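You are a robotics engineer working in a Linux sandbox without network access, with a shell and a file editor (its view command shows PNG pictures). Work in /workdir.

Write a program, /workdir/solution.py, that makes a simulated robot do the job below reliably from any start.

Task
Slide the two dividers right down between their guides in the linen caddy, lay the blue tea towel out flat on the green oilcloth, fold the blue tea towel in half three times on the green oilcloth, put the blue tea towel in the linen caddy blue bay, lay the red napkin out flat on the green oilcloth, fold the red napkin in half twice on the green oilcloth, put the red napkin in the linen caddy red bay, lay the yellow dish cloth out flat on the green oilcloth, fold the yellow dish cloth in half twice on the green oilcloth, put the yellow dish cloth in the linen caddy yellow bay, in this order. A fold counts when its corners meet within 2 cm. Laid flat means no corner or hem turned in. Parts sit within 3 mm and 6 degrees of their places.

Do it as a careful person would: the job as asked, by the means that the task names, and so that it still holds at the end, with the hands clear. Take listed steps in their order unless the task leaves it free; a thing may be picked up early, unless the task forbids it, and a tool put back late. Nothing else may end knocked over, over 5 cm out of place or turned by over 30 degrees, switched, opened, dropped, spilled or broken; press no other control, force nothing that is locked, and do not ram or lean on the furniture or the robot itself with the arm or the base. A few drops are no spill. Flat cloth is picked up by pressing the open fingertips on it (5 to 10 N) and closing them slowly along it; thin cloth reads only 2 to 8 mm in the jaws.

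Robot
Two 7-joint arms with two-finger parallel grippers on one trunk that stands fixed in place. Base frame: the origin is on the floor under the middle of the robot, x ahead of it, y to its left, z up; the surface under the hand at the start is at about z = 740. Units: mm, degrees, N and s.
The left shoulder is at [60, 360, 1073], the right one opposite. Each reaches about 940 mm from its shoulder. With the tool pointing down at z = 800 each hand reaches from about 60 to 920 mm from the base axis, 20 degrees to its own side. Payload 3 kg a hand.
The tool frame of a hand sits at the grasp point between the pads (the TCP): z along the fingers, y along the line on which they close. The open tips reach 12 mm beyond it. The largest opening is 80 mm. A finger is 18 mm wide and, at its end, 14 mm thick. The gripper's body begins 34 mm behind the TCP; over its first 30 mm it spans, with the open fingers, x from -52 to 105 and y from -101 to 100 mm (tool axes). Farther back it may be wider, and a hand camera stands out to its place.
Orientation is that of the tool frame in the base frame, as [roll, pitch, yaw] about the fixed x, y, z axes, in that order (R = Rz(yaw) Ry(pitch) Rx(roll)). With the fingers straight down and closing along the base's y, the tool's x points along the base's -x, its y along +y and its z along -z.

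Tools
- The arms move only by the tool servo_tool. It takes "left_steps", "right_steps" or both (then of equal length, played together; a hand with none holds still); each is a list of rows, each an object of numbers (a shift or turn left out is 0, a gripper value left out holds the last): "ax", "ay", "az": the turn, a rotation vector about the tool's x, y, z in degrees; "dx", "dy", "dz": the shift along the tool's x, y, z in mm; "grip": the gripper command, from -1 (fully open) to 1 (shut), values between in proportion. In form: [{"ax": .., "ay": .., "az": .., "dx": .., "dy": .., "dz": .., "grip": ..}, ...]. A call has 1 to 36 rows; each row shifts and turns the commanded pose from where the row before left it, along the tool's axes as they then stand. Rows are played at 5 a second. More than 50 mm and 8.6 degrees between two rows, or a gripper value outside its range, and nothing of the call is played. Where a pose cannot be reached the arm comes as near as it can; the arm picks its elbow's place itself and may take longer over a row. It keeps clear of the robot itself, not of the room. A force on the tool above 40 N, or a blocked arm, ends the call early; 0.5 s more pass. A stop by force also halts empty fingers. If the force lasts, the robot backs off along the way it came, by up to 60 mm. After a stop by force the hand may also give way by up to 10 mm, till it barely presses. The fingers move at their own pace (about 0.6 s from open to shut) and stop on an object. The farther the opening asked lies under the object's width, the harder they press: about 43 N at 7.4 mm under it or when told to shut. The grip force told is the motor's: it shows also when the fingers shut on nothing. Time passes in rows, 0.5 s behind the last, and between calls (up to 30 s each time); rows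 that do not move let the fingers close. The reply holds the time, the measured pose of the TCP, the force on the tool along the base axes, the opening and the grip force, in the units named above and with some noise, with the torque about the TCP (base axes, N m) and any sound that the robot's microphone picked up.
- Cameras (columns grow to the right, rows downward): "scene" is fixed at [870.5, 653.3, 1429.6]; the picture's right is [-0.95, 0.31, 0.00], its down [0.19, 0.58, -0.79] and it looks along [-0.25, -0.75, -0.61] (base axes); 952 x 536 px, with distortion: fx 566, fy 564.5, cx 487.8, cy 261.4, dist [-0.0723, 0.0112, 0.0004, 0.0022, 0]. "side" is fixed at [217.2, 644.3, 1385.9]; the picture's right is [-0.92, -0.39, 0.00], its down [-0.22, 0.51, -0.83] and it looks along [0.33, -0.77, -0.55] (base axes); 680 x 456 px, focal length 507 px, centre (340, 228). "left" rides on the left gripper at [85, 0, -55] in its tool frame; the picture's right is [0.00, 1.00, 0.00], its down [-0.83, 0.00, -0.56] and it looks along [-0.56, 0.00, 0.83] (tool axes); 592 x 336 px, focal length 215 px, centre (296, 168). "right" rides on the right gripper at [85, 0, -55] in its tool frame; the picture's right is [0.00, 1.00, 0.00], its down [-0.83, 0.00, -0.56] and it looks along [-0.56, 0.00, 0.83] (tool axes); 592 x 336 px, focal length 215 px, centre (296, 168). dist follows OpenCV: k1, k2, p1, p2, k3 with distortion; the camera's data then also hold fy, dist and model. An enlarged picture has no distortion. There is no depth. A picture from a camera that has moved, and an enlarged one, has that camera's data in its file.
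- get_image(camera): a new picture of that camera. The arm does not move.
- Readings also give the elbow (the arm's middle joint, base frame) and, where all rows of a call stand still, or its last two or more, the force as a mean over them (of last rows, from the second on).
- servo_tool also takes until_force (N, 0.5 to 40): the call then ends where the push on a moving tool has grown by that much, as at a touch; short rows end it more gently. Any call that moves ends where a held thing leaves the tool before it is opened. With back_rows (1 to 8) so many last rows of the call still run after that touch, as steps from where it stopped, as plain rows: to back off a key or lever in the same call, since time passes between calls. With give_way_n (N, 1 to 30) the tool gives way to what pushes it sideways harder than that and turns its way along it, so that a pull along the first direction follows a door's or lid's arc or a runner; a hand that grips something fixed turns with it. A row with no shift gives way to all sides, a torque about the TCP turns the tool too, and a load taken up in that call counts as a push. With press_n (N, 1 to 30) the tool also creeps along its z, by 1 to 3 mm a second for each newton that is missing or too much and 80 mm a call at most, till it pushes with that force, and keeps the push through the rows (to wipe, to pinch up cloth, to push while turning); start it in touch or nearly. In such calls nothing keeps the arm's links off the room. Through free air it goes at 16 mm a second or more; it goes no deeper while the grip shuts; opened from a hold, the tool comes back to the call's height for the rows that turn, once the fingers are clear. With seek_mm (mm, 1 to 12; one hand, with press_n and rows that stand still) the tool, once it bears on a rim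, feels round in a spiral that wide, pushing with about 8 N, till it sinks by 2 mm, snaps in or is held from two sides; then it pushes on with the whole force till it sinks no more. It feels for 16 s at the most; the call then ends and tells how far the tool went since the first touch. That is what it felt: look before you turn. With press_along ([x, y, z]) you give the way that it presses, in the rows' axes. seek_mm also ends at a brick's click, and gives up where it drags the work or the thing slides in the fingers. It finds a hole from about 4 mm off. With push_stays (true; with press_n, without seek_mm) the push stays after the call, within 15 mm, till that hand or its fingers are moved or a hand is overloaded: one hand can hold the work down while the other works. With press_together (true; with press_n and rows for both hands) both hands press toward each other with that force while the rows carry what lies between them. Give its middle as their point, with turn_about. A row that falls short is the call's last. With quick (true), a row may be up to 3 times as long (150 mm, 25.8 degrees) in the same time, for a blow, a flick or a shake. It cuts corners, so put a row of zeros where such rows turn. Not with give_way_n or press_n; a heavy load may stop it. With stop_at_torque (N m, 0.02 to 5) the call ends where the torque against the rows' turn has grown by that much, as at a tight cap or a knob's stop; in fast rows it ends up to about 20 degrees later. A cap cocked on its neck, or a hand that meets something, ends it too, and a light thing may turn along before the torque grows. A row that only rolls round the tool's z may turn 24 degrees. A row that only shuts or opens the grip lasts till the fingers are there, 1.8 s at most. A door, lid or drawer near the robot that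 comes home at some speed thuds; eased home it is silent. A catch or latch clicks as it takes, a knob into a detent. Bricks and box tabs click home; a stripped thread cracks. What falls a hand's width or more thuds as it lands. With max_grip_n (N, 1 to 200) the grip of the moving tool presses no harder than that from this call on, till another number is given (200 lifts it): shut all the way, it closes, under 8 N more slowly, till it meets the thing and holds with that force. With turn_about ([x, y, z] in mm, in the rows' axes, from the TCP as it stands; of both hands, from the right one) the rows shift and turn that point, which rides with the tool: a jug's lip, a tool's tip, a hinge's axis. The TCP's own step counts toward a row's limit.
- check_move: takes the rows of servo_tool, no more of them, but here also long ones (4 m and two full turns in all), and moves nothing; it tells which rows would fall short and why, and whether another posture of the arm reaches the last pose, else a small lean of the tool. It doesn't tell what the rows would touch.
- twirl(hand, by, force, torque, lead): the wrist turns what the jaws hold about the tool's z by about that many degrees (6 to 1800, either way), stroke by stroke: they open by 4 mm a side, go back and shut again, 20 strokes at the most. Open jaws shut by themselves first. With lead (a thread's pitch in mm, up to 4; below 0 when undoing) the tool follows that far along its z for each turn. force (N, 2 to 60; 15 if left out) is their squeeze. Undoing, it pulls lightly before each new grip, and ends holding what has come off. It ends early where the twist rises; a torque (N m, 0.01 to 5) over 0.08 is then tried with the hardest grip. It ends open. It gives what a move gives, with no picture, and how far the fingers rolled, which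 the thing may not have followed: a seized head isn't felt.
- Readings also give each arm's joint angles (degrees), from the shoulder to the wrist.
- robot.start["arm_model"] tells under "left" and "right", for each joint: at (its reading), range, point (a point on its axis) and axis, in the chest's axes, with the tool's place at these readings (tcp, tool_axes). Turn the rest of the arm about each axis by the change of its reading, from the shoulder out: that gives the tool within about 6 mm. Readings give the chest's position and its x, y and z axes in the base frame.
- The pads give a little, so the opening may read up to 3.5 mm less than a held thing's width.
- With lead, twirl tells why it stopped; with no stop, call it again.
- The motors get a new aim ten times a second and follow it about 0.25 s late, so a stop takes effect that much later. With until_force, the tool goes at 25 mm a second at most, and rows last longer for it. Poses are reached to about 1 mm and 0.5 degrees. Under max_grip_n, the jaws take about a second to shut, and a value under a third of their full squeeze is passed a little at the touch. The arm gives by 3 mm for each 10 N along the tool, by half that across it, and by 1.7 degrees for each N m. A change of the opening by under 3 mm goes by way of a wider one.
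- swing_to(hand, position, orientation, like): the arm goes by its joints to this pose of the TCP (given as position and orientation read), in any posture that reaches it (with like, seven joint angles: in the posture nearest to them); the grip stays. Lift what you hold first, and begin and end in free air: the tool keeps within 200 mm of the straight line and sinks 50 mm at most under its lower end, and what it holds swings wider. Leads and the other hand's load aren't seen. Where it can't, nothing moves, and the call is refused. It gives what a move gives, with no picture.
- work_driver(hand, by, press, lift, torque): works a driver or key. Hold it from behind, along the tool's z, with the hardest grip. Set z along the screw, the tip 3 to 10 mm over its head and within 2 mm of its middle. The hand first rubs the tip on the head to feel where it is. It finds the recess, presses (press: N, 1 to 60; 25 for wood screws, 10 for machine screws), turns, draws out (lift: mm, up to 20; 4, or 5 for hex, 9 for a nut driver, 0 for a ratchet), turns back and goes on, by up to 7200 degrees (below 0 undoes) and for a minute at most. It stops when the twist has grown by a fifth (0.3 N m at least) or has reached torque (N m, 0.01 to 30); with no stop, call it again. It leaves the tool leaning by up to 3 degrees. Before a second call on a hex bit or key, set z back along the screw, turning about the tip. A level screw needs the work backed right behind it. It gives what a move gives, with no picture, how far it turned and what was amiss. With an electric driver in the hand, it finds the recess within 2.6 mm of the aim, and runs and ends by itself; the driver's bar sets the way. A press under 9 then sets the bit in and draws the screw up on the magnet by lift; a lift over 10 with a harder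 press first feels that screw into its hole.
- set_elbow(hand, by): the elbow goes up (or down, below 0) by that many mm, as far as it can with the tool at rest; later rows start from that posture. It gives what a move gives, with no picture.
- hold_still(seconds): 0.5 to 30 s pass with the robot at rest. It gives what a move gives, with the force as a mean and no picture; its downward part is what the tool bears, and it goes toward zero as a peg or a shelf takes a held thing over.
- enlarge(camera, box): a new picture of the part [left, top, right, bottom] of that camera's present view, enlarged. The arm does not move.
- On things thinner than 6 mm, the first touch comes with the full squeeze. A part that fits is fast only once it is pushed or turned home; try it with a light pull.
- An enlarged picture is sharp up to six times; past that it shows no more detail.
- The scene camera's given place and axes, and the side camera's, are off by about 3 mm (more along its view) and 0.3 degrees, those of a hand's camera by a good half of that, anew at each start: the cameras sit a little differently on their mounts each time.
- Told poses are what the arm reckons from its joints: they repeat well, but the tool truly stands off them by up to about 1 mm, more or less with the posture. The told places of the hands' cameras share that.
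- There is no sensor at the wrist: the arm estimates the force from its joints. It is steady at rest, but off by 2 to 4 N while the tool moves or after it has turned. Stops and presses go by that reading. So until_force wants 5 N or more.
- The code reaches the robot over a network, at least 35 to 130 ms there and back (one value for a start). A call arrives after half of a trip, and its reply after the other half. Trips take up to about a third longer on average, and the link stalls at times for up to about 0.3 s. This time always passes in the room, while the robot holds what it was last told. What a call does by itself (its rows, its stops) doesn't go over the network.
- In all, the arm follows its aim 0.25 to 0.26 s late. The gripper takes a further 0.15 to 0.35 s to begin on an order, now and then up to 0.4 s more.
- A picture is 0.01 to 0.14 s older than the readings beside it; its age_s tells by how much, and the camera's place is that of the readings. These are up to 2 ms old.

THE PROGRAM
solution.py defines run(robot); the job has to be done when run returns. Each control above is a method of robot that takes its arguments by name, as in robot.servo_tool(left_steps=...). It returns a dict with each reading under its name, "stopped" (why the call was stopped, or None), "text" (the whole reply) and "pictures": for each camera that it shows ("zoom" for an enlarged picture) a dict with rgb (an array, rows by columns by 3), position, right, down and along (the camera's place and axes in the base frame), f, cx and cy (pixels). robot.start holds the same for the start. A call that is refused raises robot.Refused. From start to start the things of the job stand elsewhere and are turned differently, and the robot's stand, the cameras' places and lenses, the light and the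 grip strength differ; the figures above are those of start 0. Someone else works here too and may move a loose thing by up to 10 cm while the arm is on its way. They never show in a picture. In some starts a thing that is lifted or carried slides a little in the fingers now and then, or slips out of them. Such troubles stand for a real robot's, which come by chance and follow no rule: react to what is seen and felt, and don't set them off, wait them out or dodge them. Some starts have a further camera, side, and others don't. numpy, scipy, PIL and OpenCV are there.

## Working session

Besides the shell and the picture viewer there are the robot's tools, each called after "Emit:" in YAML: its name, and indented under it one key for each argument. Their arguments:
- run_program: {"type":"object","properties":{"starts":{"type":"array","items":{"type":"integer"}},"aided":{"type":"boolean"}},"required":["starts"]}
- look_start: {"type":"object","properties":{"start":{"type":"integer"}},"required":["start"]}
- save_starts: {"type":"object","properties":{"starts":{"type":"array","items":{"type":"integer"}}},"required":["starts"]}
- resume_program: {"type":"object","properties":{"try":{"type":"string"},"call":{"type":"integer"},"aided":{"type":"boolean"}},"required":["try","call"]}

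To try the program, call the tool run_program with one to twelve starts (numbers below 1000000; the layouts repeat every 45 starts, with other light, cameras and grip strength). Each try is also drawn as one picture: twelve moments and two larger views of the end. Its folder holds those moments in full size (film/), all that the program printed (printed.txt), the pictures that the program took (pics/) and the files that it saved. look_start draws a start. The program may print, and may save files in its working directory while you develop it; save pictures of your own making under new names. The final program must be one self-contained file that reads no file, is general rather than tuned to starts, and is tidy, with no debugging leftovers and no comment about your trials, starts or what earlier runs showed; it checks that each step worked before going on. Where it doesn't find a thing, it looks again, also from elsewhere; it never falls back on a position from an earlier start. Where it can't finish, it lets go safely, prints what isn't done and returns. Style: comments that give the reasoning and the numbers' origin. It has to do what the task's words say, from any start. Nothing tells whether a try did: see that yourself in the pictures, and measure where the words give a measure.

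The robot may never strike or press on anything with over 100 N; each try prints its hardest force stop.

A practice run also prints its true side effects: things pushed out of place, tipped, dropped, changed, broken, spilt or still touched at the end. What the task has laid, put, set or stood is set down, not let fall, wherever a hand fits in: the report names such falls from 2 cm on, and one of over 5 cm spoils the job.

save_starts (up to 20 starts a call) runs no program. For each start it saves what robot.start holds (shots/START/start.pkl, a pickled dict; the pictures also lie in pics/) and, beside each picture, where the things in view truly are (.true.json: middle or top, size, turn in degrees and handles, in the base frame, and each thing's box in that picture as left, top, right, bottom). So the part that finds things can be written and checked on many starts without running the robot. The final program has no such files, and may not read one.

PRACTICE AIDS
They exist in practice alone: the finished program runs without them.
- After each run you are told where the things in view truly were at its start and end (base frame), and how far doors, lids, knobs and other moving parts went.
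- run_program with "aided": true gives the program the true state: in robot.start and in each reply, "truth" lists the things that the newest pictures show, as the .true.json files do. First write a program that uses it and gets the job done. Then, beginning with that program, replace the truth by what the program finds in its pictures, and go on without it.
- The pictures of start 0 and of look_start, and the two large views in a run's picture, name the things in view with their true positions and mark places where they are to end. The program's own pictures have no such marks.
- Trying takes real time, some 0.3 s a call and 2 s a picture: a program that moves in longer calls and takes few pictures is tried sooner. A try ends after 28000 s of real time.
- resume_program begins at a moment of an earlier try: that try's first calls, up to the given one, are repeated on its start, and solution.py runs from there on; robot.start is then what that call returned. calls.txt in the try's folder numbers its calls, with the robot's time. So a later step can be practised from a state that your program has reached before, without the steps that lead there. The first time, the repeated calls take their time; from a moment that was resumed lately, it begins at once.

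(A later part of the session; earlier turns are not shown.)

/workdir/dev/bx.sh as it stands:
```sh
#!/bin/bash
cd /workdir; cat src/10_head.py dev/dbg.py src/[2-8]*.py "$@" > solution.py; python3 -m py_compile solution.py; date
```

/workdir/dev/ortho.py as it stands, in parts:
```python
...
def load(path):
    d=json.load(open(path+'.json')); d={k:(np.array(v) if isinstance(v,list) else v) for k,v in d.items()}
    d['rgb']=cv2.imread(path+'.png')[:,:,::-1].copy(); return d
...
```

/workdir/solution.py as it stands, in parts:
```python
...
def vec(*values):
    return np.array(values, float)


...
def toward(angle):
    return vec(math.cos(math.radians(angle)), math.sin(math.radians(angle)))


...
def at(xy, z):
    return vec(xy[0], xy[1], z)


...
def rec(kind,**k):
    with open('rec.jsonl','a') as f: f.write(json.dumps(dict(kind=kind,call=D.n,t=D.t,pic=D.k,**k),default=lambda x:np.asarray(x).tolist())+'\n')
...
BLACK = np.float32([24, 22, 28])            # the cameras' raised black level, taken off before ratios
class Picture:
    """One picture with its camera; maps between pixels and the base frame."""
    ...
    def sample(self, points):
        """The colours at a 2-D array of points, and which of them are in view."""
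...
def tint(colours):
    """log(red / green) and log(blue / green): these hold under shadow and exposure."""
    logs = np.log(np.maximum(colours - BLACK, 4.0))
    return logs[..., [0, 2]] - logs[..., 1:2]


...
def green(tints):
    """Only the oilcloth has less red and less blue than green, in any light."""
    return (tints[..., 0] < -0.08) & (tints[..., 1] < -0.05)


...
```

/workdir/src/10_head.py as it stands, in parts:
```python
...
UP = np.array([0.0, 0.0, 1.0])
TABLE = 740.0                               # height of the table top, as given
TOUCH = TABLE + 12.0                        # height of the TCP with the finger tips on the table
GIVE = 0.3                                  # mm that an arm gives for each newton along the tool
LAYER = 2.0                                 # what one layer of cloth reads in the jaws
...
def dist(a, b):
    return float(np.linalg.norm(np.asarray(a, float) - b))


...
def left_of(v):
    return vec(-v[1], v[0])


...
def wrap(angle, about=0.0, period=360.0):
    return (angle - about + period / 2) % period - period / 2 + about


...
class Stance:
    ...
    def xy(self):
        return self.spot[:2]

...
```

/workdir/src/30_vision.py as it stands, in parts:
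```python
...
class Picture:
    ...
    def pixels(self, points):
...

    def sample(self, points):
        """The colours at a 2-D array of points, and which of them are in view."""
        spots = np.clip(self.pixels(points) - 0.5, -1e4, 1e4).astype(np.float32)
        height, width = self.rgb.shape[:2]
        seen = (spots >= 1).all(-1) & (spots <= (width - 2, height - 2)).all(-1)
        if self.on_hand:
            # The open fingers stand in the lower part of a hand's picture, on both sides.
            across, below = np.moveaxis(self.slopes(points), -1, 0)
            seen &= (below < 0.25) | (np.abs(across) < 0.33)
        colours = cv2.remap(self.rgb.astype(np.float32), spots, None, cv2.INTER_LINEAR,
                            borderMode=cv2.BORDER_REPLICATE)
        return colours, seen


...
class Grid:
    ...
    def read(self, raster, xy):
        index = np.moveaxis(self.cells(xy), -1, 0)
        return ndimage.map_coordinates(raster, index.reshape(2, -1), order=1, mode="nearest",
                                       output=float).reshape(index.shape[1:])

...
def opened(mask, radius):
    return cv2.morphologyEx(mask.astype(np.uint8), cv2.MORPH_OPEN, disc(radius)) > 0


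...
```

View /workdir/view/a.png

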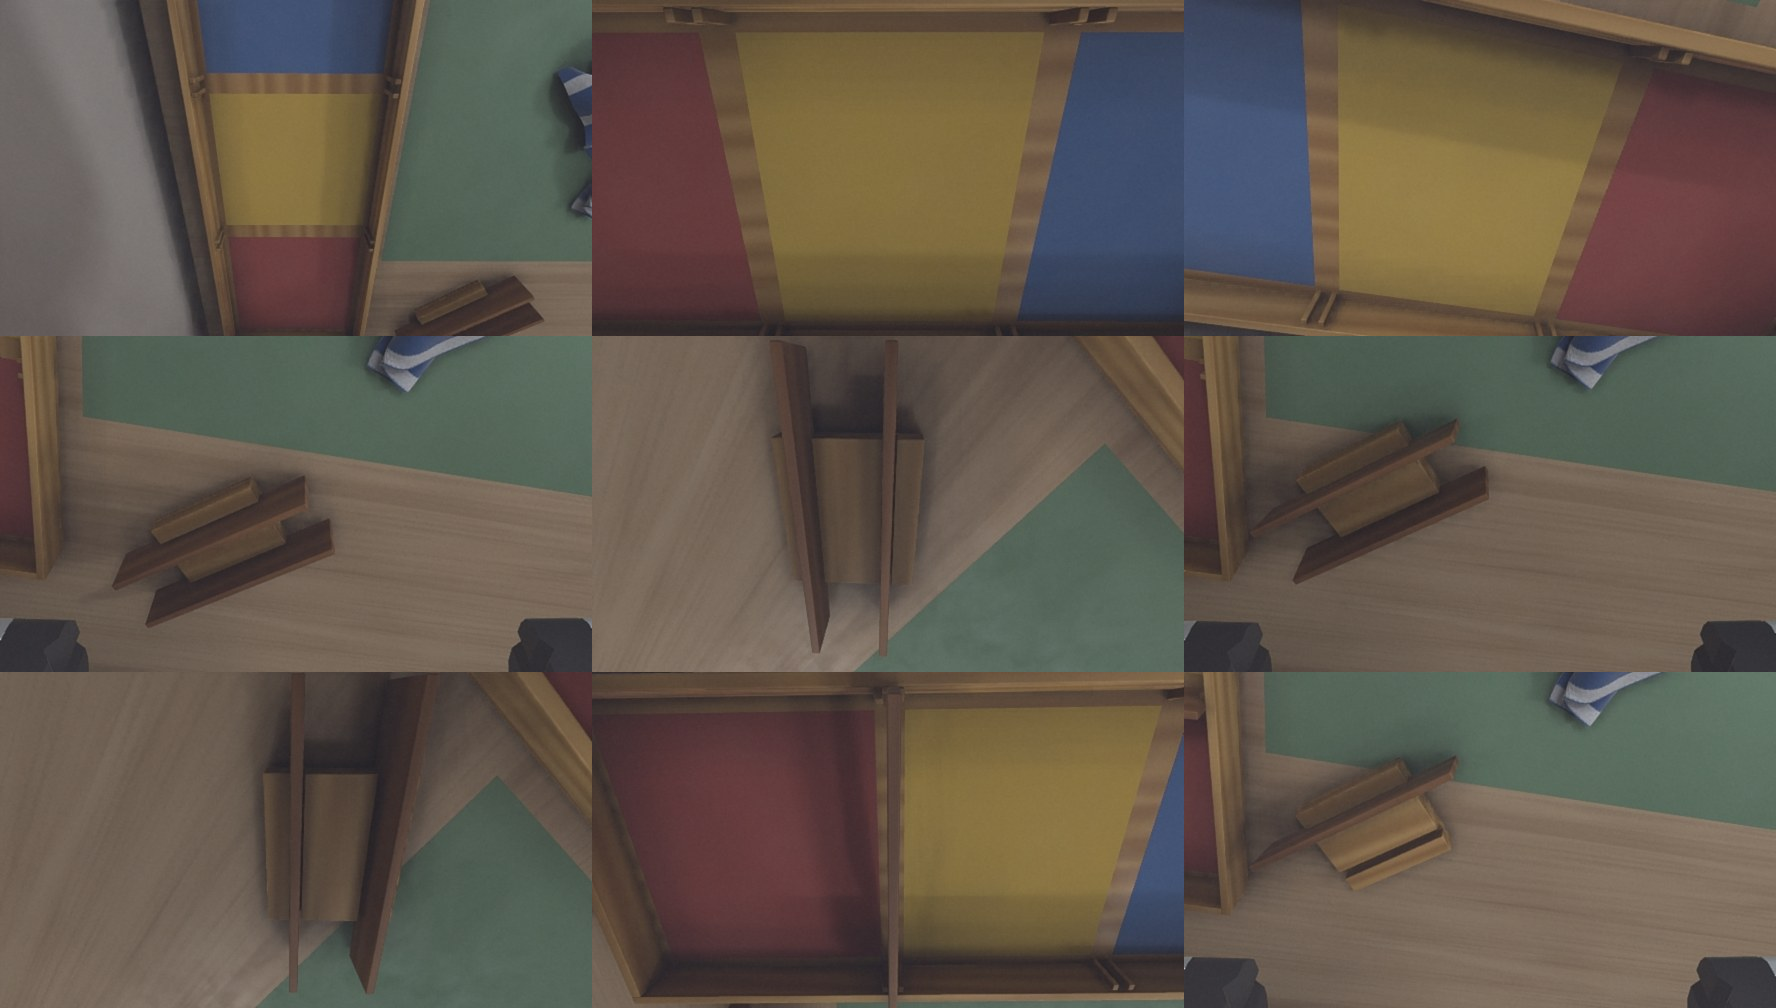

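```bash
cd /workdir; for s in 0 1 2 3 4 5 9 10 11; do echo == $s; grep -E "pull|divider|gap|out|down|seek|back|STOP" runs/016_start$s/log.txt | head -16 | cut -c1-150 | sed 's/\[[0-9]* t=[0-9]* r=[0-9]*\] //' | tr '\n' ';' | cut -c1-900; echo; done; python3 - <<'E'
import cv2,numpy as np
a=cv2.imread('runs/016_start0/pics/012_zoom.png'); b=cv2.imread('runs/016_start0/pics/009_zoom.png')
r=lambda im:cv2.resize(np.clip(im*1.6,0,255).astype(np.uint8),None,fx=6,fy=6,interpolation=cv2.INTER_CUBIC)
cv2.imwrite('view/a.png',np.hstack([r(a[270:336,100:190]),r(a[20:86,440:530]),r(b[0:66,60:160])]))
E
```

```text
== 0
pull 60;divider [841.0, -213.0, 769.0] 127.0 2;gap 5.5 [-0.7, -3.4, 3.9];out [-0.7, -3.1, 2.8];down [-2.  2.] [ 717.7 -443.8  819. ] [0.2, 0.9, -1.5] [-0.08, 0.1, -0.17];STOP servo_tool stopped in row 3 (right hand): it sank and bears again, or is held from two sides; the commanded pose is now t [598.8, ;seek  [ 719.  -441.3  805.4];divider [799.0, -245.0, 769.0] 127.0 0;gap 5.5 [-0.1, 0.5, 1.0];back 54;out [-0.8, -0.4, -0.2];down [-1.  1.] [ 551.8 -444.4  781.9] [0.0, -0.5, -0.1] [-0.07, 0.04, 0.14];left_finger_gap: 43.8;Traceback (most recent call last):;    self.follow(tracks, gap);

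== 1
pull 0;divider [789.0, -107.0, 769.0] 77.0 0;gap 5.7 [1.6, 0.8, -0.1];out [1.2, 1.3, -0.7];down [-1. -1.] [ 669.8 -393.9  805.7] [1.6, 2.6, 2.4] [-0.28, 0.01, -0.25];seek  [ 673.9 -395.9  800.5];STOP servo_tool stopped in row 4 (right hand): the arm was blocked; the commanded pose is now the measured one [321.0, 93.7, 1107.1] ;STOP servo_tool stopped in row 7 (right hand): the held thing left the tool; the commanded pose is now the measured one [320.8, 92.9;STOP servo_tool stopped in row 6 (left hand): the held thing left the tool; the commanded pose is now the measured one [321.5, 86.9,;STOP servo_tool stopped in row 5 (left hand): the force on the tool passed its limit at 40 N (the readings are from after the  [654;STOP servo_tool stopped in row 6 (right hand): the arm was blocked; the commanded pose is now the measured one [321.6, 103.2, 1106.;

== 2
pull 32;STOP servo_tool stopped in row 7 (left hand): the force on the tool passed its limit at 40 N (the readings are from after the  [711.;STOP servo_tool stopped in row 7 (left hand): the force on the tool passed its limit at 40 N (the readings are from after the  [718.;STOP servo_tool stopped in row 2 (right hand): the force on the tool passed its limit at 40 N (the readings are from after the [525.;STOP servo_tool stopped in row 2 (right hand): the force on the tool passed its limit at 40 N (the readings are from after the [530.;STOP servo_tool stopped in row 4 (right hand): the held thing left the tool; the commanded pose is now the measured one [704.0, -34.;STOP servo_tool stopped in row 10 (right hand): the force on the tool passed its limit at 40 N (the readings are from after th [693;STOP servo_tool stopped in row 6 (left hand): the held thing left the tool; the commanded pose 

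== 3
pull 76;divider [833.0, -144.0, 769.0] 83.0 4;gap 5.5 [1.9, -0.5, -1.3];out [1.3, 0.5, -1.5];down [-2.  0.] [ 718.6 -443.2  810.1] [2.3, 2.1, 1.1] [0.07, 0.47, 0.02];STOP servo_tool stopped in row 3 (right hand): it sank and bears again, or is held from two sides; the commanded pose is now t [597.6, ;seek  [ 718.  -443.7  799.3];divider [786.0, -138.0, 769.0] 83.0 0;gap 5.5 [2.5, 1.6, 1.9];back 40;out [2.1, 1.8, -0.4];down [0. 1.] [ 552.2 -443.6  782.7] [1.5, 1.6, 0.4] [-0.35, 0.35, -0.04];STOP servo_tool stopped in row 6 (right hand): the held thing left the tool; the commanded pose is now the measured one [369.9, 87.3;STOP servo_tool stopped in row 10 (right hand): the arm was blocked; the commanded pose is now the measured one [721.0, 112.6, 754.;STOP servo_tool stopped in row 2 (left hand): the arm was blocked (arm near the other arm); the commanded pose is now the meas [720;STOP ser

== 4
pull 0;STOP servo_tool stopped in row 1 (left hand): the arm was blocked (arm near the other arm); the commanded pose is now the meas [651.;STOP servo_tool stopped in row 2 (left hand): the arm was blocked (forearm on the other arm); the commanded pose is now the me [482.;STOP servo_tool stopped in row 1 (left hand): the arm was blocked (arm near the other arm); the commanded pose is now the meas [482.;Traceback (most recent call last):;    self.follow(tracks, gap);

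== 5
pull 0;divider [822.0, -173.0, 769.0] 78.0 0;gap 5.5 [-2.3, -1.1, -1.8];out [-2.2, -0.2, -1.7];down [ 2. -2.] [ 673.2 -495.9  817.5] [0.2, 0.2, 0.1] [-0.08, -0.03, 0.23];STOP servo_tool stopped in row 3 (right hand): it sank and bears again, or is held from two sides; the commanded pose is now t [549.9, ;seek  [ 671.  -494.2  804.8];divider [773.0, -162.0, 769.0] 78.0 0;gap 5.5 [-0.9, 0.4, 0.6];out [-0.5, 0.5, -1.1];down [ 0. -2.] [ 502.2 -496.7  782.1] [-1.5, -1.8, 0.2] [0.1, -0.1, -0.03];STOP servo_tool stopped in row 3 (left hand): the held thing left the tool; the commanded pose is now the measured one [321.6, -21.4,;STOP servo_tool stopped in row 3 (right hand): the held thing left the tool; the commanded pose is now the measured one [721.3, -32.;STOP servo_tool stopped in row 3 (right hand): the arm was blocked (forearm on something outside); the commanded pose is now t [321;TROUBL

== 9
pull 0;divider [748.0, -75.0, 769.0] 103.0 0;gap 5.4 [1.3, 0.8, 1.8];out [3.7, 3.1, 1.1];down [-1. -2.] [ 619.9 -446.   799.9] [1.5, -0.3, 2.7] [-0.23, 0.04, 0.03];seek  [ 619.  -444.7  800. ];divider [699.0, -87.0, 769.0] 103.0 0;gap 5.4 [1.1, 0.6, -0.5];out [1.7, 1.9, -0.1];down [-2.  1.] [ 450.5 -444.4  818.6] [-0.2, 1.0, -0.9] [-0.09, 0.18, 0.29];STOP servo_tool stopped in row 3 (right hand): it sank and bears again, or is held from two sides; the commanded pose is now t [498.5, ;seek  [ 450.7 -443.4  801.2];STOP servo_tool stopped in row 10 (right hand): the arm was blocked (forearm on something outside); the commanded pose is now  [321.9;TROUBLE stopped in row 10 (right hand): the arm was blocked (forearm on something outside); the commanded pose is now the measured on;Traceback (most recent call last):;    s.ring=evenly(g.outline(m)); s.vs=vertices_of(s.ring); L,W=SIZE[name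]; s.sh

== 10
pull 0;divider [831.0, -216.0, 769.0] 93.0 0;gap 5.4 [-1.3, -6.0, 3.0];out [-1.0, -6.4, 2.1];down [ 2. -2.] [ 722.4 -446.7  819.3] [0.5, 0.0, 0.7] [-0.06, 0.13, 0.06];STOP servo_tool stopped in row 3 (right hand): it sank and bears again, or is held from two sides; the commanded pose is now t [597.6, ;seek  [ 721.5 -448.9  800.9];divider [781.0, -219.0, 769.0] 93.0 0;gap 5.4 [-0.1, 0.3, -0.9];out [0.3, 0.3, -2.1];down [1. 1.] [ 553.7 -444.6  818.8] [-0.5, -2.6, -1.7] [0.14, -0.13, -0.08];STOP servo_tool stopped in row 3 (right hand): it sank and bears again, or is held from two sides; the commanded pose is now t [597.9, ;seek  [ 552.4 -445.9  782.1];STOP servo_tool stopped in row 2 (left hand): the force on the tool passed its limit at 40 N (the readings are from after the  [485.8, ;STOP servo_tool stopped in row 2 (left hand): the force on the tool passed its limit at 40 N (the readings

== 11
pull 16;divider [834.0, -180.0, 769.0] 97.0 2;gap 5.4 [-0.9, 2.7, -3.3];out [-2.2, 3.6, -2.5];down [0. 0.] [ 720.5 -444.3  782.5] [0.1, 0.2, 1.5] [0.2, -0.04, 0.09];divider [789.0, -186.0, 769.0] 97.0 0;gap 5.4 [1.1, 0.1, 1.2];back 16;out [1.6, 0.2, 0.8];down [ 2. -1.] [ 554.8 -445.3  817.4] [0.8, -0.3, -0.9] [-0.12, -0.02, 0.12];STOP servo_tool stopped in row 3 (right hand): it sank and bears again, or is held from two sides; the commanded pose is now t [598.3, ;seek  [ 551.6 -445.5  781.4];STOP servo_tool stopped in row 2 (right hand): the force on the tool passed its limit at 40 N (the readings are from after the [728.;STOP servo_tool stopped in row 2 (right hand): the force on the tool passed its limit at 40 N (the readings are from after the [723.;STOP servo_tool stopped in row 4 (right hand): the force on the tool passed its limit at 40 N (the readings are from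 after the [721.;STOP
```

View /workdir/view/a.png

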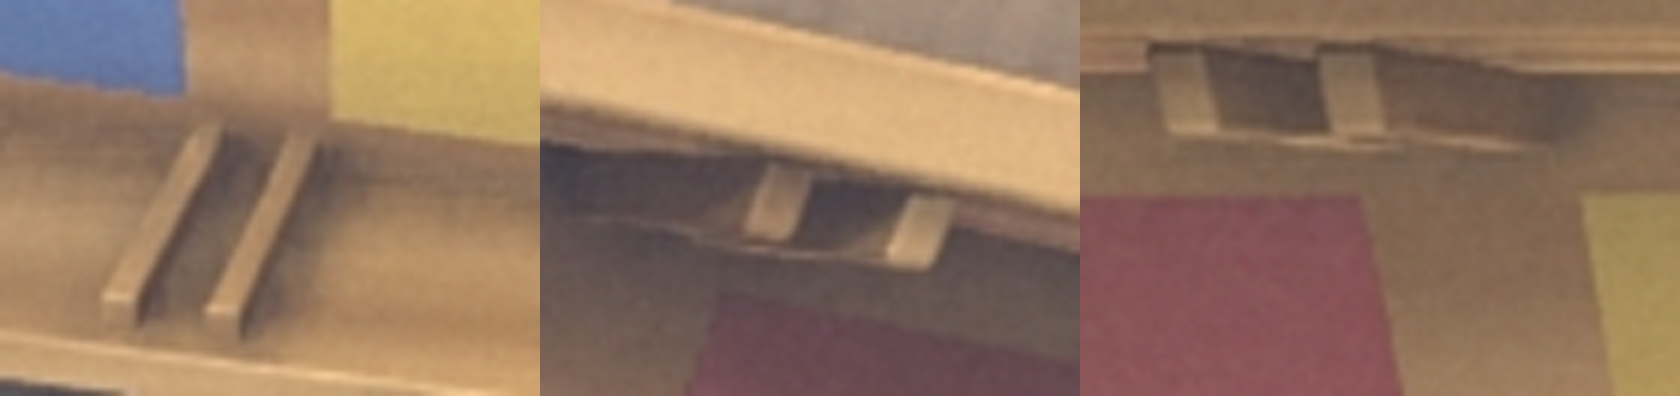

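```bash
cd /workdir; head -5 runs/016_start2/log.txt | cut -c1-220; head -5 runs/016_start4/log.txt | cut -c1-220; python3 - <<'E'
import glob,cv2,numpy as np,json
ims=[]
for s in range(0,48):
    ts=json.load(open(f'shots/{s}/pics/000_scene.true.json'))['things']; b=np.array([t['box'] for t in ts if 'divider' in t['name']])
    im=cv2.imread(f'shots/{s}/pics/000_scene.png')
    if len(b)==0: ims.append(np.zeros((130,160,3),np.uint8)); continue
    c=((b[:,:2].min(0)+b[:,2:].max(0))/2).astype(int); x=np.clip(c[0]-80,0,im.shape[1]-160); y=np.clip(c[1]-75,0,im.shape[0]-130); ims.append(im[y:y+130,x:x+160])
A=np.vstack([np.hstack(ims[i:i+12]) for i in range(0,48,12)])
B=[cv2.resize(cv2.imread(sorted(glob.glob(d+'/v*_stand.jpg'))[0]),(384,218)) for d in sorted(glob.glob('runs/016_start*')) if glob.glob(d+'/v*_stand.jpg')]
while len(B)%5: B.append(B[0]*0)
cv2.imwrite('view/a.png',np.vstack([A]+[np.hstack(B[i:i+5]) for i in range(0,len(B),5)]))
E
```

```text
[12 t=15 r=10] pull 32
[13 t=16 r=11] all
    reply = getattr(self.robot, tool)(**arguments)
[12 t=14 r=9] pull 0
[15 t=17 r=11] all
    reply = getattr(self.robot, tool)(**arguments)
```

View /workdir/view/a.png

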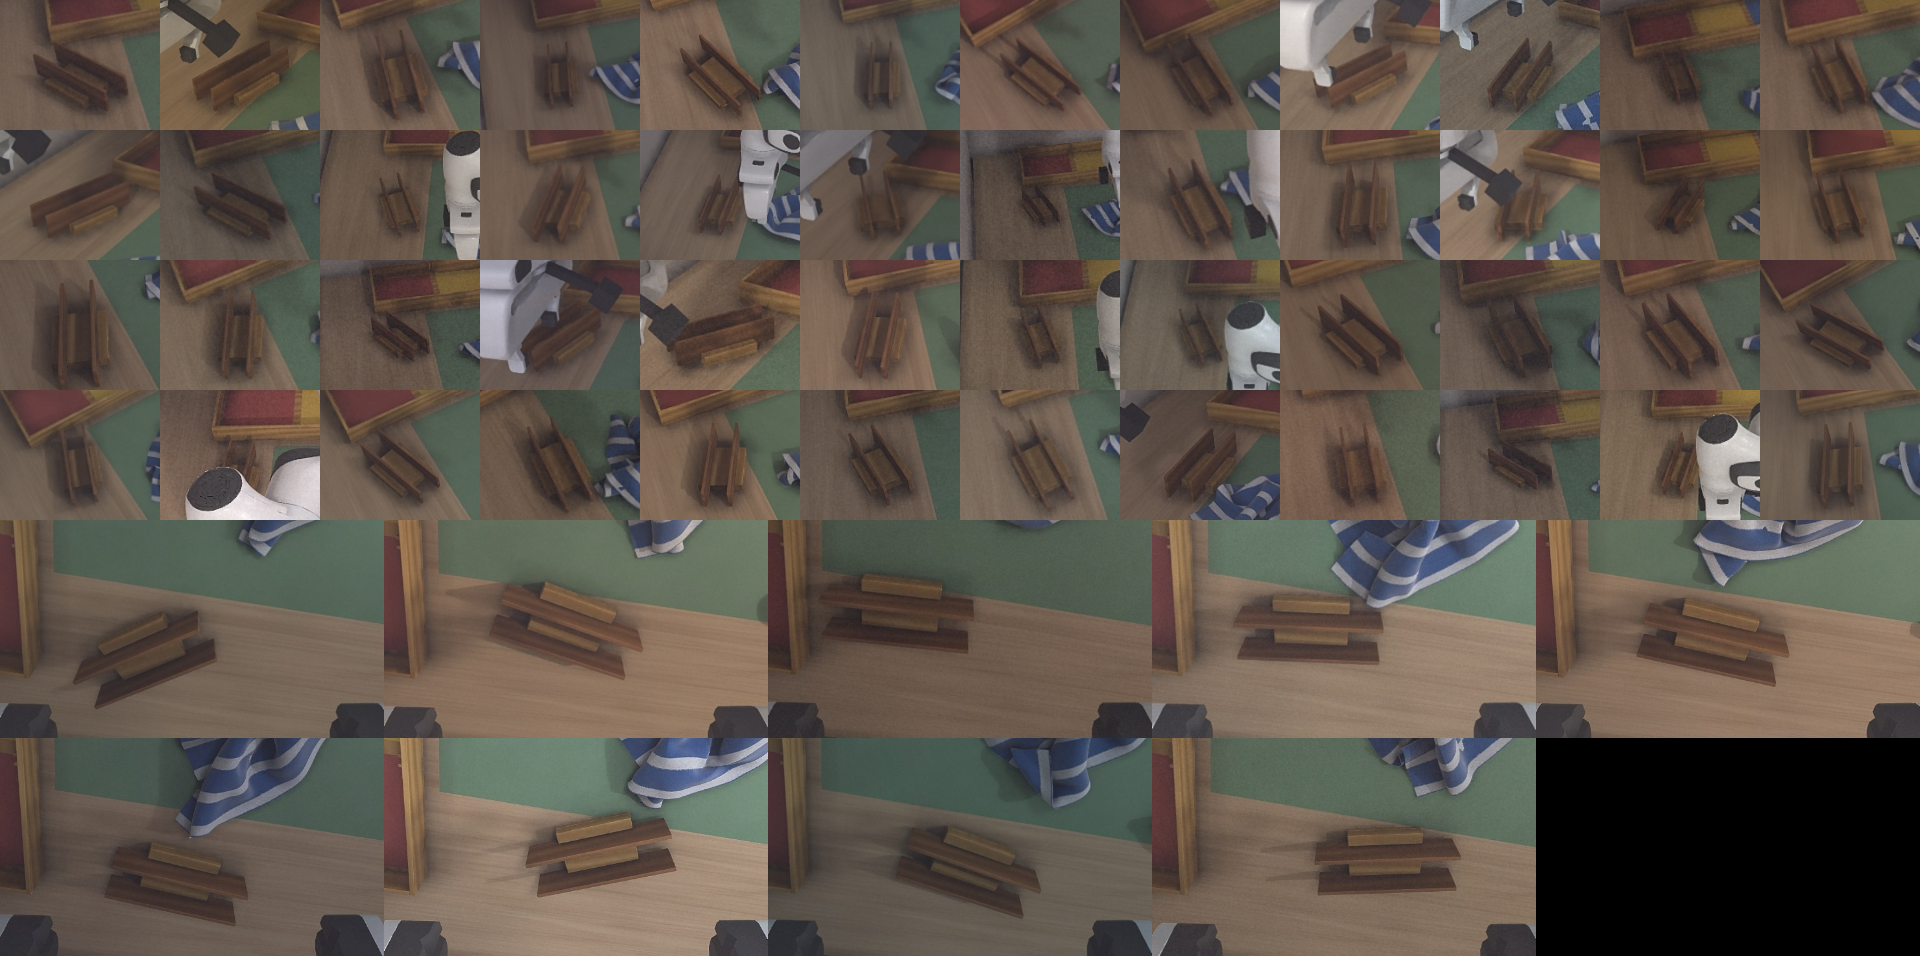

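```bash
cd /workdir; cat > /tmp/t1.py <<'E'
import sys,glob,json,numpy as np,cv2
sys.path.insert(0,'/workdir'); import solution as S
from solution import *
def load(f):
    d=json.load(open(f)); d['rgb']=cv2.imread(f[:-4]+'png')[:,:,::-1].copy(); return Picture(d)
for s in (0,1,2,3,4,5,9,10,11):
    fs=sorted(glob.glob(f'runs/016_start{s}/pics/*_zoom.json')); T=sum([json.load(open(f))['things'] for f in glob.glob(f'shots/{s}/pics/*.true.json')],[])
    g=lambda n:[t for t in T if t['name']==n]
    P=load(fs[3]); t=tint(cv2.GaussianBlur(P.rgb.astype(np.float32),(0,0),1)); w=np.median(t[green(t)],axis=0); gb=np.median((P.rgb.astype(float)-BLACK)[green(t)].sum(-1))
    def st(P,pts):
        c,seen=P.sample(np.array(pts,float)[None]); c=c[seen]; 
        if len(c)==0: return '-'
        t=tint(c)-w; b=np.log((c-BLACK).sum(-1).clip(1)/gb); q=np.percentile(np.c_[t,b],(10,90),axis=0); return '|'.join(f'{a:.2f}..{b:.2f}' for a,b in q.T)
    out=[]
    for d in g('divider')[:2]:
        c=vec(*d['centre']); out.append(st(P,[c+at(toward(d['yaw'])*u,z) for u in range(-85,86,5) for z in (-2,5,12,19)]))
    c=vec(*g('divider stand')[0]['centre']); out.append('tab '+st(P,[at(c[:2]+toward(a)*r,740) for a in range(-100,100,5) for r in (110,130)]))
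    P=load(fs[1])
    for n in ('blue','yellow','red'):
        b=vec(*g(f'linen caddy {n} bay')[0]['top']); out.append(n[0]+' '+st(P,[b+(x,y,0) for x in range(-62,63,4) for y in range(-80,81,8)]))
    out.append('strip '+st(P,[b+(-94+x,y,0) for x in range(-4,5,2) for y in range(-80,81,4)]))
    print(s,'  '.join(out))
E
python3 /tmp/t1.py
```

```text
Traceback (most recent call last):
  File "/tmp/t1.py", line 17, in <module>
    c=vec(*g('divider stand')[0]['centre']); out.append('tab '+st(P,[at(c[:2]+toward(a)*r,740) for a in range(-100,100,5) for r in (110,130)]))
           ~~~~~~~~~~~~~~~~~~^^^
IndexError: list index out of range
```

```bash
cd /workdir; sed -i "s/c=vec(\*g('divider stand')\[0\]\['centre'\]); //" /tmp/t1.py; python3 /tmp/t1.py
```

```text
0 0.62..0.67|-0.22..-0.13|-0.81..-0.35  0.58..0.66|-0.17..-0.01|-1.07..-0.70  tab 0.42..0.52|-0.08..-0.01|-0.46..0.17  b -0.11..-0.03|0.60..0.65|-0.52..-0.12  y 0.46..0.48|-0.68..-0.58|-0.19..0.16  r 0.94..1.02|0.11..0.16|-0.62..-0.31  strip 0.54..0.59|-0.35..-0.29|-0.38..-0.01
1 0.56..0.61|-0.20..-0.11|-0.48..-0.09  0.54..0.60|-0.12..-0.02|-0.65..-0.20  tab 0.38..0.42|-0.03..-0.00|-0.16..0.20  b -0.07..0.04|0.50..0.60|-0.68..-0.10  y 0.42..0.45|-0.59..-0.42|-0.30..0.21  r 0.81..0.91|0.14..0.20|-0.64..-0.22  strip 0.49..0.54|-0.28..-0.18|-0.39..0.06
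2 0.59..0.64|-0.27..-0.16|-0.61..-0.15  0.57..0.64|-0.20..-0.09|-0.82..-0.26  tab 0.40..0.43|-0.04..0.01|-0.13..0.22  b -0.07..0.03|0.53..0.62|-0.55..-0.01  y 0.43..0.46|-0.60..-0.48|-0.24..0.28  r 0.84..0.94|0.13..0.18|-0.58..-0.14  strip 0.50..0.55|-0.29..-0.20|-0.37..0.15
3 0.63..0.72|-0.30..-0.16|-0.61..-0.10  0.63..0.70|-0.26..-0.12|-0.82..-0.37  tab 0.43..0.46|-0.04..0.01|-0.10..0.22  b -0.08..0.01|0.59..0.66|-0.36..0.07  y 0.46..0.49|-0.62..-0.52|-0.06..0.32  r 0.91..1.00|0.14..0.19|-0.46..-0.12  strip 0.54..0.59|-0.30..-0.23|-0.24..0.17
4 0.58..0.65|-0.29..-0.15|-0.74..-0.58  0.59..0.66|-0.21..-0.09|-0.96..-0.72  tab 0.41..0.44|-0.03..0.00|-0.00..0.24  b -0.07..0.01|0.56..0.62|-0.37..0.04  y 0.43..0.46|-0.59..-0.50|-0.04..0.30  r 0.88..0.94|0.13..0.18|-0.41..-0.08  strip 0.51..0.56|-0.29..-0.24|-0.20..0.16
5 0.64..0.71|-0.30..-0.18|-0.56..-0.12  0.64..0.70|-0.25..-0.12|-0.79..-0.35  tab 0.44..0.47|-0.04..-0.00|-0.09..0.21  b -0.11..-0.03|0.60..0.67|-0.51..-0.03  y 0.48..0.50|-0.66..-0.56|-0.19..0.25  r 0.95..1.05|0.13..0.19|-0.62..-0.21  strip 0.56..0.61|-0.33..-0.26|-0.34..0.09
9 0.57..0.66|-0.28..-0.13|-0.70..-0.49  0.57..0.67|-0.23..-0.06|-0.91..-0.67  tab 0.39..0.43|-0.04..0.01|0.01..0.24  b -0.12..0.03|0.55..0.65|-0.88..-0.26  y 0.43..0.48|-0.78..-0.63|-0.47..0.05  r 0.93..1.05|-0.00..0.13|-0.86..-0.39  strip 0.52..0.59|-0.44..-0.31|-0.60..-0.11
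10 0.64..0.72|-0.40..-0.21|-0.70..-0.34  0.64..0.75|-0.34..-0.14|-1.05..-0.48  tab 0.43..0.48|-0.12..0.00|-0.53..0.17  b -0.11..-0.00|0.59..0.69|-0.62..-0.05  y 0.46..0.50|-0.72..-0.60|-0.27..0.25  r 0.96..1.07|0.07..0.18|-0.68..-0.21  strip 0.54..0.62|-0.37..-0.27|-0.37..0.08
11 0.56..0.61|-0.18..-0.08|-0.66..-0.19  0.54..0.62|-0.13..-0.01|-0.83..-0.31  tab 0.40..0.44|-0.05..0.00|-0.13..0.21  b -0.10..-0.01|0.54..0.61|-0.61..-0.14  y 0.42..0.46|-0.64..-0.52|-0.30..0.12  r 0.87..0.96|0.10..0.17|-0.66..-0.29  strip 0.50..0.56|-0.33..-0.24|-0.43..-0.02
```

```bash
cd /workdir; cat > src/52_caddy.py <<'E'

# ---------------------------------------------------------------------------------------------
# The dividers
# ---------------------------------------------------------------------------------------------

PLATE_HALF, PLATE_THICK, PLATE_TOP = 93.0, 6.0, FLOOR + 46.0    # a divider, standing on the floor
# Where an upright divider stands; it runs along `yaw`.
Plate = namedtuple("Plate", "xy yaw")


def plate_scores(picture, likeness, xy, yaw):
    """For dividers at all these places: how much of the face shows divider wood, less how much
    of a band round the outline does. The stand hides the middle of the lower edge."""
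    along, across = at(toward(yaw), 0), at(left_of(toward(yaw)), 0)
    middles = np.c_[xy, np.zeros(len(xy))][:, None]
    view = middles + UP * PLATE_TOP - picture.position
    beside = np.cross(view, along)
    beside *= np.where(beside[..., 2:] < 0, -7, 7) / np.linalg.norm(beside, axis=-1, keepdims=True)

    def seen(lengths, heights, shift=0.0):
        points = middles + [along * u + UP * (FLOOR + z) for u in lengths for z in heights] + shift
        columns, rows = np.moveaxis(picture.pixels(points) - 0.5, -1, 0)
        return ndimage.map_coordinates(likeness, [rows, columns], order=1).mean(-1)

    ends, whole = (-89, -70, 70, 89), np.linspace(-89, 89, 8)
    return ((2 * seen(whole, (26, 43)) + seen(ends, (4, 43))) / 3
            - (2 * seen(whole, (46,), beside) + seen(ends, (0,), -beside) + seen((-98, 98), (4, 23, 43))) / 5)


def plates_in(picture, white, allowed):
    """The dividers that stand in a picture, at places that allowed(xy) accepts. Their wood has a
    red tint of 0.54 to 0.75, which is 0.12 or more above the table's."""
    red, blue = np.moveaxis(tint(cv2.GaussianBlur(picture.rgb.astype(np.float32), (0, 0), 0.8)) - white, -1, 0)
    table = np.median(np.r_[red[(red > 0.3) & (red < 0.55) & (blue > -0.15)], 0.43])
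    likeness = np.clip((red - table - 0.05) / 0.08, 0, 1) * (red < 2 * table) * np.clip(blue / 0.15 + 5 * red, 0, 1)
    rows, columns = np.nonzero(opened(likeness > 0.5, 1))
    places = np.unique(np.round(picture.on_level(np.c_[columns, rows] + 0.5, PLATE_TOP - 12) / 5) * 5, axis=0)
    places = places[allowed(places)]
    found, yaws = [], np.arange(0, 180, 4)
    if len(places):
        scores = np.array([plate_scores(picture, cv2.GaussianBlur(likeness, (0, 0), 2), places, yaw) for yaw in yaws])
        likeness = cv2.GaussianBlur(likeness, (0, 0), 1.0)
        for _ in range(4):
            row, column = np.unravel_index(scores.argmax(), scores.shape)
            first = np.r_[places[column], yaws[row]]
            fit = optimize.minimize(lambda p: -plate_scores(picture, likeness, p[None, :2], p[2])[0], first, method="Nelder-Mead",
                                    options=dict(initial_simplex=first + np.vstack([np.zeros(3), 3 * np.eye(3)]), xatol=0.1))
            found.append((-fit.fun, Plate(fit.x[:2], fit.x[2])))
            offsets = places - fit.x[:2]
            scores[:, (np.abs(offsets @ toward(fit.x[2])) < 110) & (np.abs(offsets @ left_of(toward(fit.x[2]))) < 30)] = -1
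    return found
E
python3 - <<'E'
p='/workdir/src/30_vision.py'; s=open(p).read()
s=s.replace('''    def sample(self, points):''','''    def on_level(self, pixels, z):
        """The places at that height which these pixels of an undistorted picture show."""
        rays = np.c_[(pixels - self.centre) / self.focal, np.ones(len(pixels))] @ self.axes
        return self.position[:2] + rays[:, :2] * (z - self.position[2]) / np.minimum(rays[:, 2:], -0.05)

    def sample(self, points):''')
open(p,'w').write(s)
p='/workdir/src/10_head.py'; s=open(p).read()
s=s.replace("GIVE = 0.3 ","FLOOR = TABLE + 6.0                         # of the caddy, and of the slots in the dividers' stand\nGIVE = 0.3 ")
open(p,'w').write(s)
E
dev/bx.sh; cat > /tmp/t2.py <<'E'
import sys,glob,json,numpy as np,cv2,time
sys.path.insert(0,'/workdir'); import solution as S
from solution import *
def load(f):
    d=json.load(open(f)); d['rgb']=cv2.imread(f[:-4]+'png')[:,:,::-1].copy(); return Picture(d)
for s in (0,1,2,3,4,5,9,10,11):
    fs=sorted(glob.glob(f'runs/016_start{s}/pics/*_zoom.json')); tags=[f.split('_')[-1][:-4] for f in sorted(glob.glob(f'runs/016_start{s}/v*.jpg')) if 'survey' not in f]
    recs=[r for r in map(json.loads,open(f'runs/016_start{s}/rec.jsonl')) if r['kind']=='divs']; T=json.load(open(f'shots/{s}/pics/000_scene.true.json'))['things']; C=[t for t in T if t['name']=='linen caddy'][0]['centre']
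    for f,r in zip([f for f,t in zip(fs,tags) if t=='stand'],recs):
        P=load(f); t=tint(cv2.GaussianBlur(P.rgb.astype(np.float32),(0,0),1)); w=np.median(t[green(t)],axis=0); t0=time.time()
        F=plates_in(P,w,lambda xy:xy[:,1]>C[1]+110); out=[]
        for sc,p in F:
            d=min(r['ds'],key=lambda d:dist(d['centre'][:2],p.xy)); e=p.xy-d['centre'][:2]; u=toward(d['yaw'])
            out.append(f"{sc:.2f}:({e@u:.1f},{e@left_of(u):.1f},{wrap(p.yaw-d['yaw'],0,180):.1f})")
        print(s,len(r['ds']),*out,f'{time.time()-t0:.1f}s')
E
python3 /tmp/t2.py
```

```text
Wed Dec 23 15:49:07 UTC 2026
0 2 0.98:(-1.8,-1.5,0.2) 0.87:(-0.6,-0.3,-0.5) 0.31:(9.8,34.3,-24.5) 0.21:(-118.3,46.1,64.7) 0.3s
0 2 0.98:(-2.1,-1.3,-0.1) 0.69:(-0.5,1.0,0.0) 0.33:(-108.3,-6.4,-1.1) 0.24:(-81.4,35.5,22.9) 0.2s
0 1 0.65:(0.1,0.2,-0.0) 0.46:(-116.8,-5.8,6.8) 0.33:(-2.1,-34.1,-24.8) 0.26:(-64.8,54.5,74.2) 0.2s
1 2 1.00:(1.6,0.2,0.5) 0.88:(2.6,1.3,0.5) 0.25:(-182.4,12.7,72.2) 0.21:(-161.5,-75.3,51.4) 0.3s
1 2 1.00:(2.5,-0.4,0.4) 0.88:(1.8,0.8,0.5) 0.24:(-177.0,-8.6,70.8) 0.21:(-22.8,31.2,72.2) 0.3s
1 1 0.89:(5.1,-1.4,0.7) 0.43:(6.4,-31.9,30.7) 0.28:(-168.4,-88.5,-81.2) 0.28:(29.2,-52.9,54.8) 0.2s
2 2 1.00:(0.1,0.9,0.5) 0.90:(1.9,-1.3,0.4) 0.27:(-5.6,30.0,21.2) 0.20:(-179.9,-18.5,65.2) 0.3s
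3 2 1.00:(2.5,-1.4,0.5) 0.91:(2.8,1.3,0.4) 0.30:(-6.8,33.5,22.1) 0.31:(-190.8,24.0,-84.7) 0.3s
3 2 1.00:(0.6,0.2,-0.0) 0.75:(1.7,-0.3,0.2) 0.36:(-190.7,-1.2,-86.2) 0.14:(-203.0,61.9,-81.9) 0.3s
3 1 0.93:(3.3,-2.5,0.2) 0.41:(-12.4,-36.4,-30.7) 0.31:(-190.2,-28.3,-83.2) 0.29:(14.3,25.4,-21.4) 0.2s
4 2 1.00:(-0.7,-2.5,0.5) 0.90:(-3.1,-4.7,0.0) 0.28:(-17.3,24.6,25.3) 0.23:(-207.7,51.6,30.0) 0.2s
4 2 1.00:(-0.9,-2.7,0.5) 0.92:(-3.0,-4.7,0.2) 0.27:(10.7,23.5,-24.2) 0.32:(-202.9,81.8,64.9) 0.3s
5 2 1.00:(1.0,0.1,-0.3) 0.92:(1.2,-2.5,0.0) 0.35:(-1.8,21.7,16.2) 0.25:(-220.9,-19.2,74.7) 0.4s
5 2 1.00:(0.7,0.5,-0.3) 0.90:(1.5,-2.5,0.0) 0.38:(-5.7,21.9,16.1) 0.25:(-221.5,-18.7,76.8) 0.4s
5 1 0.92:(1.6,0.7,-0.3) 0.44:(-13.4,-27.8,-26.6) 0.38:(-28.1,-48.2,-44.6) 0.31:(-5.4,29.1,20.9) 0.3s
9 2 1.00:(1.4,-2.4,0.1) 0.91:(1.0,-1.4,0.8) 0.31:(-242.3,47.0,74.2) 0.37:(7.4,20.3,-17.1) 0.4s
9 2 1.00:(0.4,-2.6,-0.0) 0.95:(1.0,-2.4,-0.3) 0.25:(4.0,27.2,-18.8) 0.32:(-239.8,51.6,75.4) 0.4s
9 1 0.93:(0.5,-3.4,0.3) 0.44:(8.6,-32.2,23.1) 0.31:(-238.9,30.2,75.7) 0.29:(13.6,25.2,-22.5) 0.3s
10 2 1.00:(-4.5,1.6,0.4) 0.87:(-5.4,1.5,-0.5) 0.30:(-113.3,-26.9,22.4) 0.19:(-49.7,33.8,-23.8) 0.3s
10 2 1.00:(-4.8,2.4,0.9) 0.88:(-4.3,-0.5,0.2) 0.35:(-115.9,-38.1,36.0) 0.25:(-109.4,31.2,-64.5) 0.4s
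10 1 0.94:(-4.6,1.2,-0.1) 0.40:(-11.6,-33.5,-33.1) 0.37:(-113.1,-49.1,47.5) 0.25:(-47.4,-45.3,4.3) 0.3s
11 2 0.99:(1.2,-0.3,0.7) 0.89:(-2.5,-1.9,0.2) 0.32:(-151.6,-4.2,4.0) 0.34:(-148.3,25.6,17.7) 0.3s
11 2 0.99:(0.0,2.5,0.7) 0.68:(-1.6,2.9,2.3) 0.41:(-149.6,-28.0,21.6) 0.28:(-148.6,8.8,-5.4) 0.3s
11 1 0.93:(1.8,-1.4,-1.1) 0.45:(-7.7,-31.8,-23.3) 0.27:(-146.3,-48.3,38.3) 0.36:(5.3,22.9,-17.6) 0.3s
```

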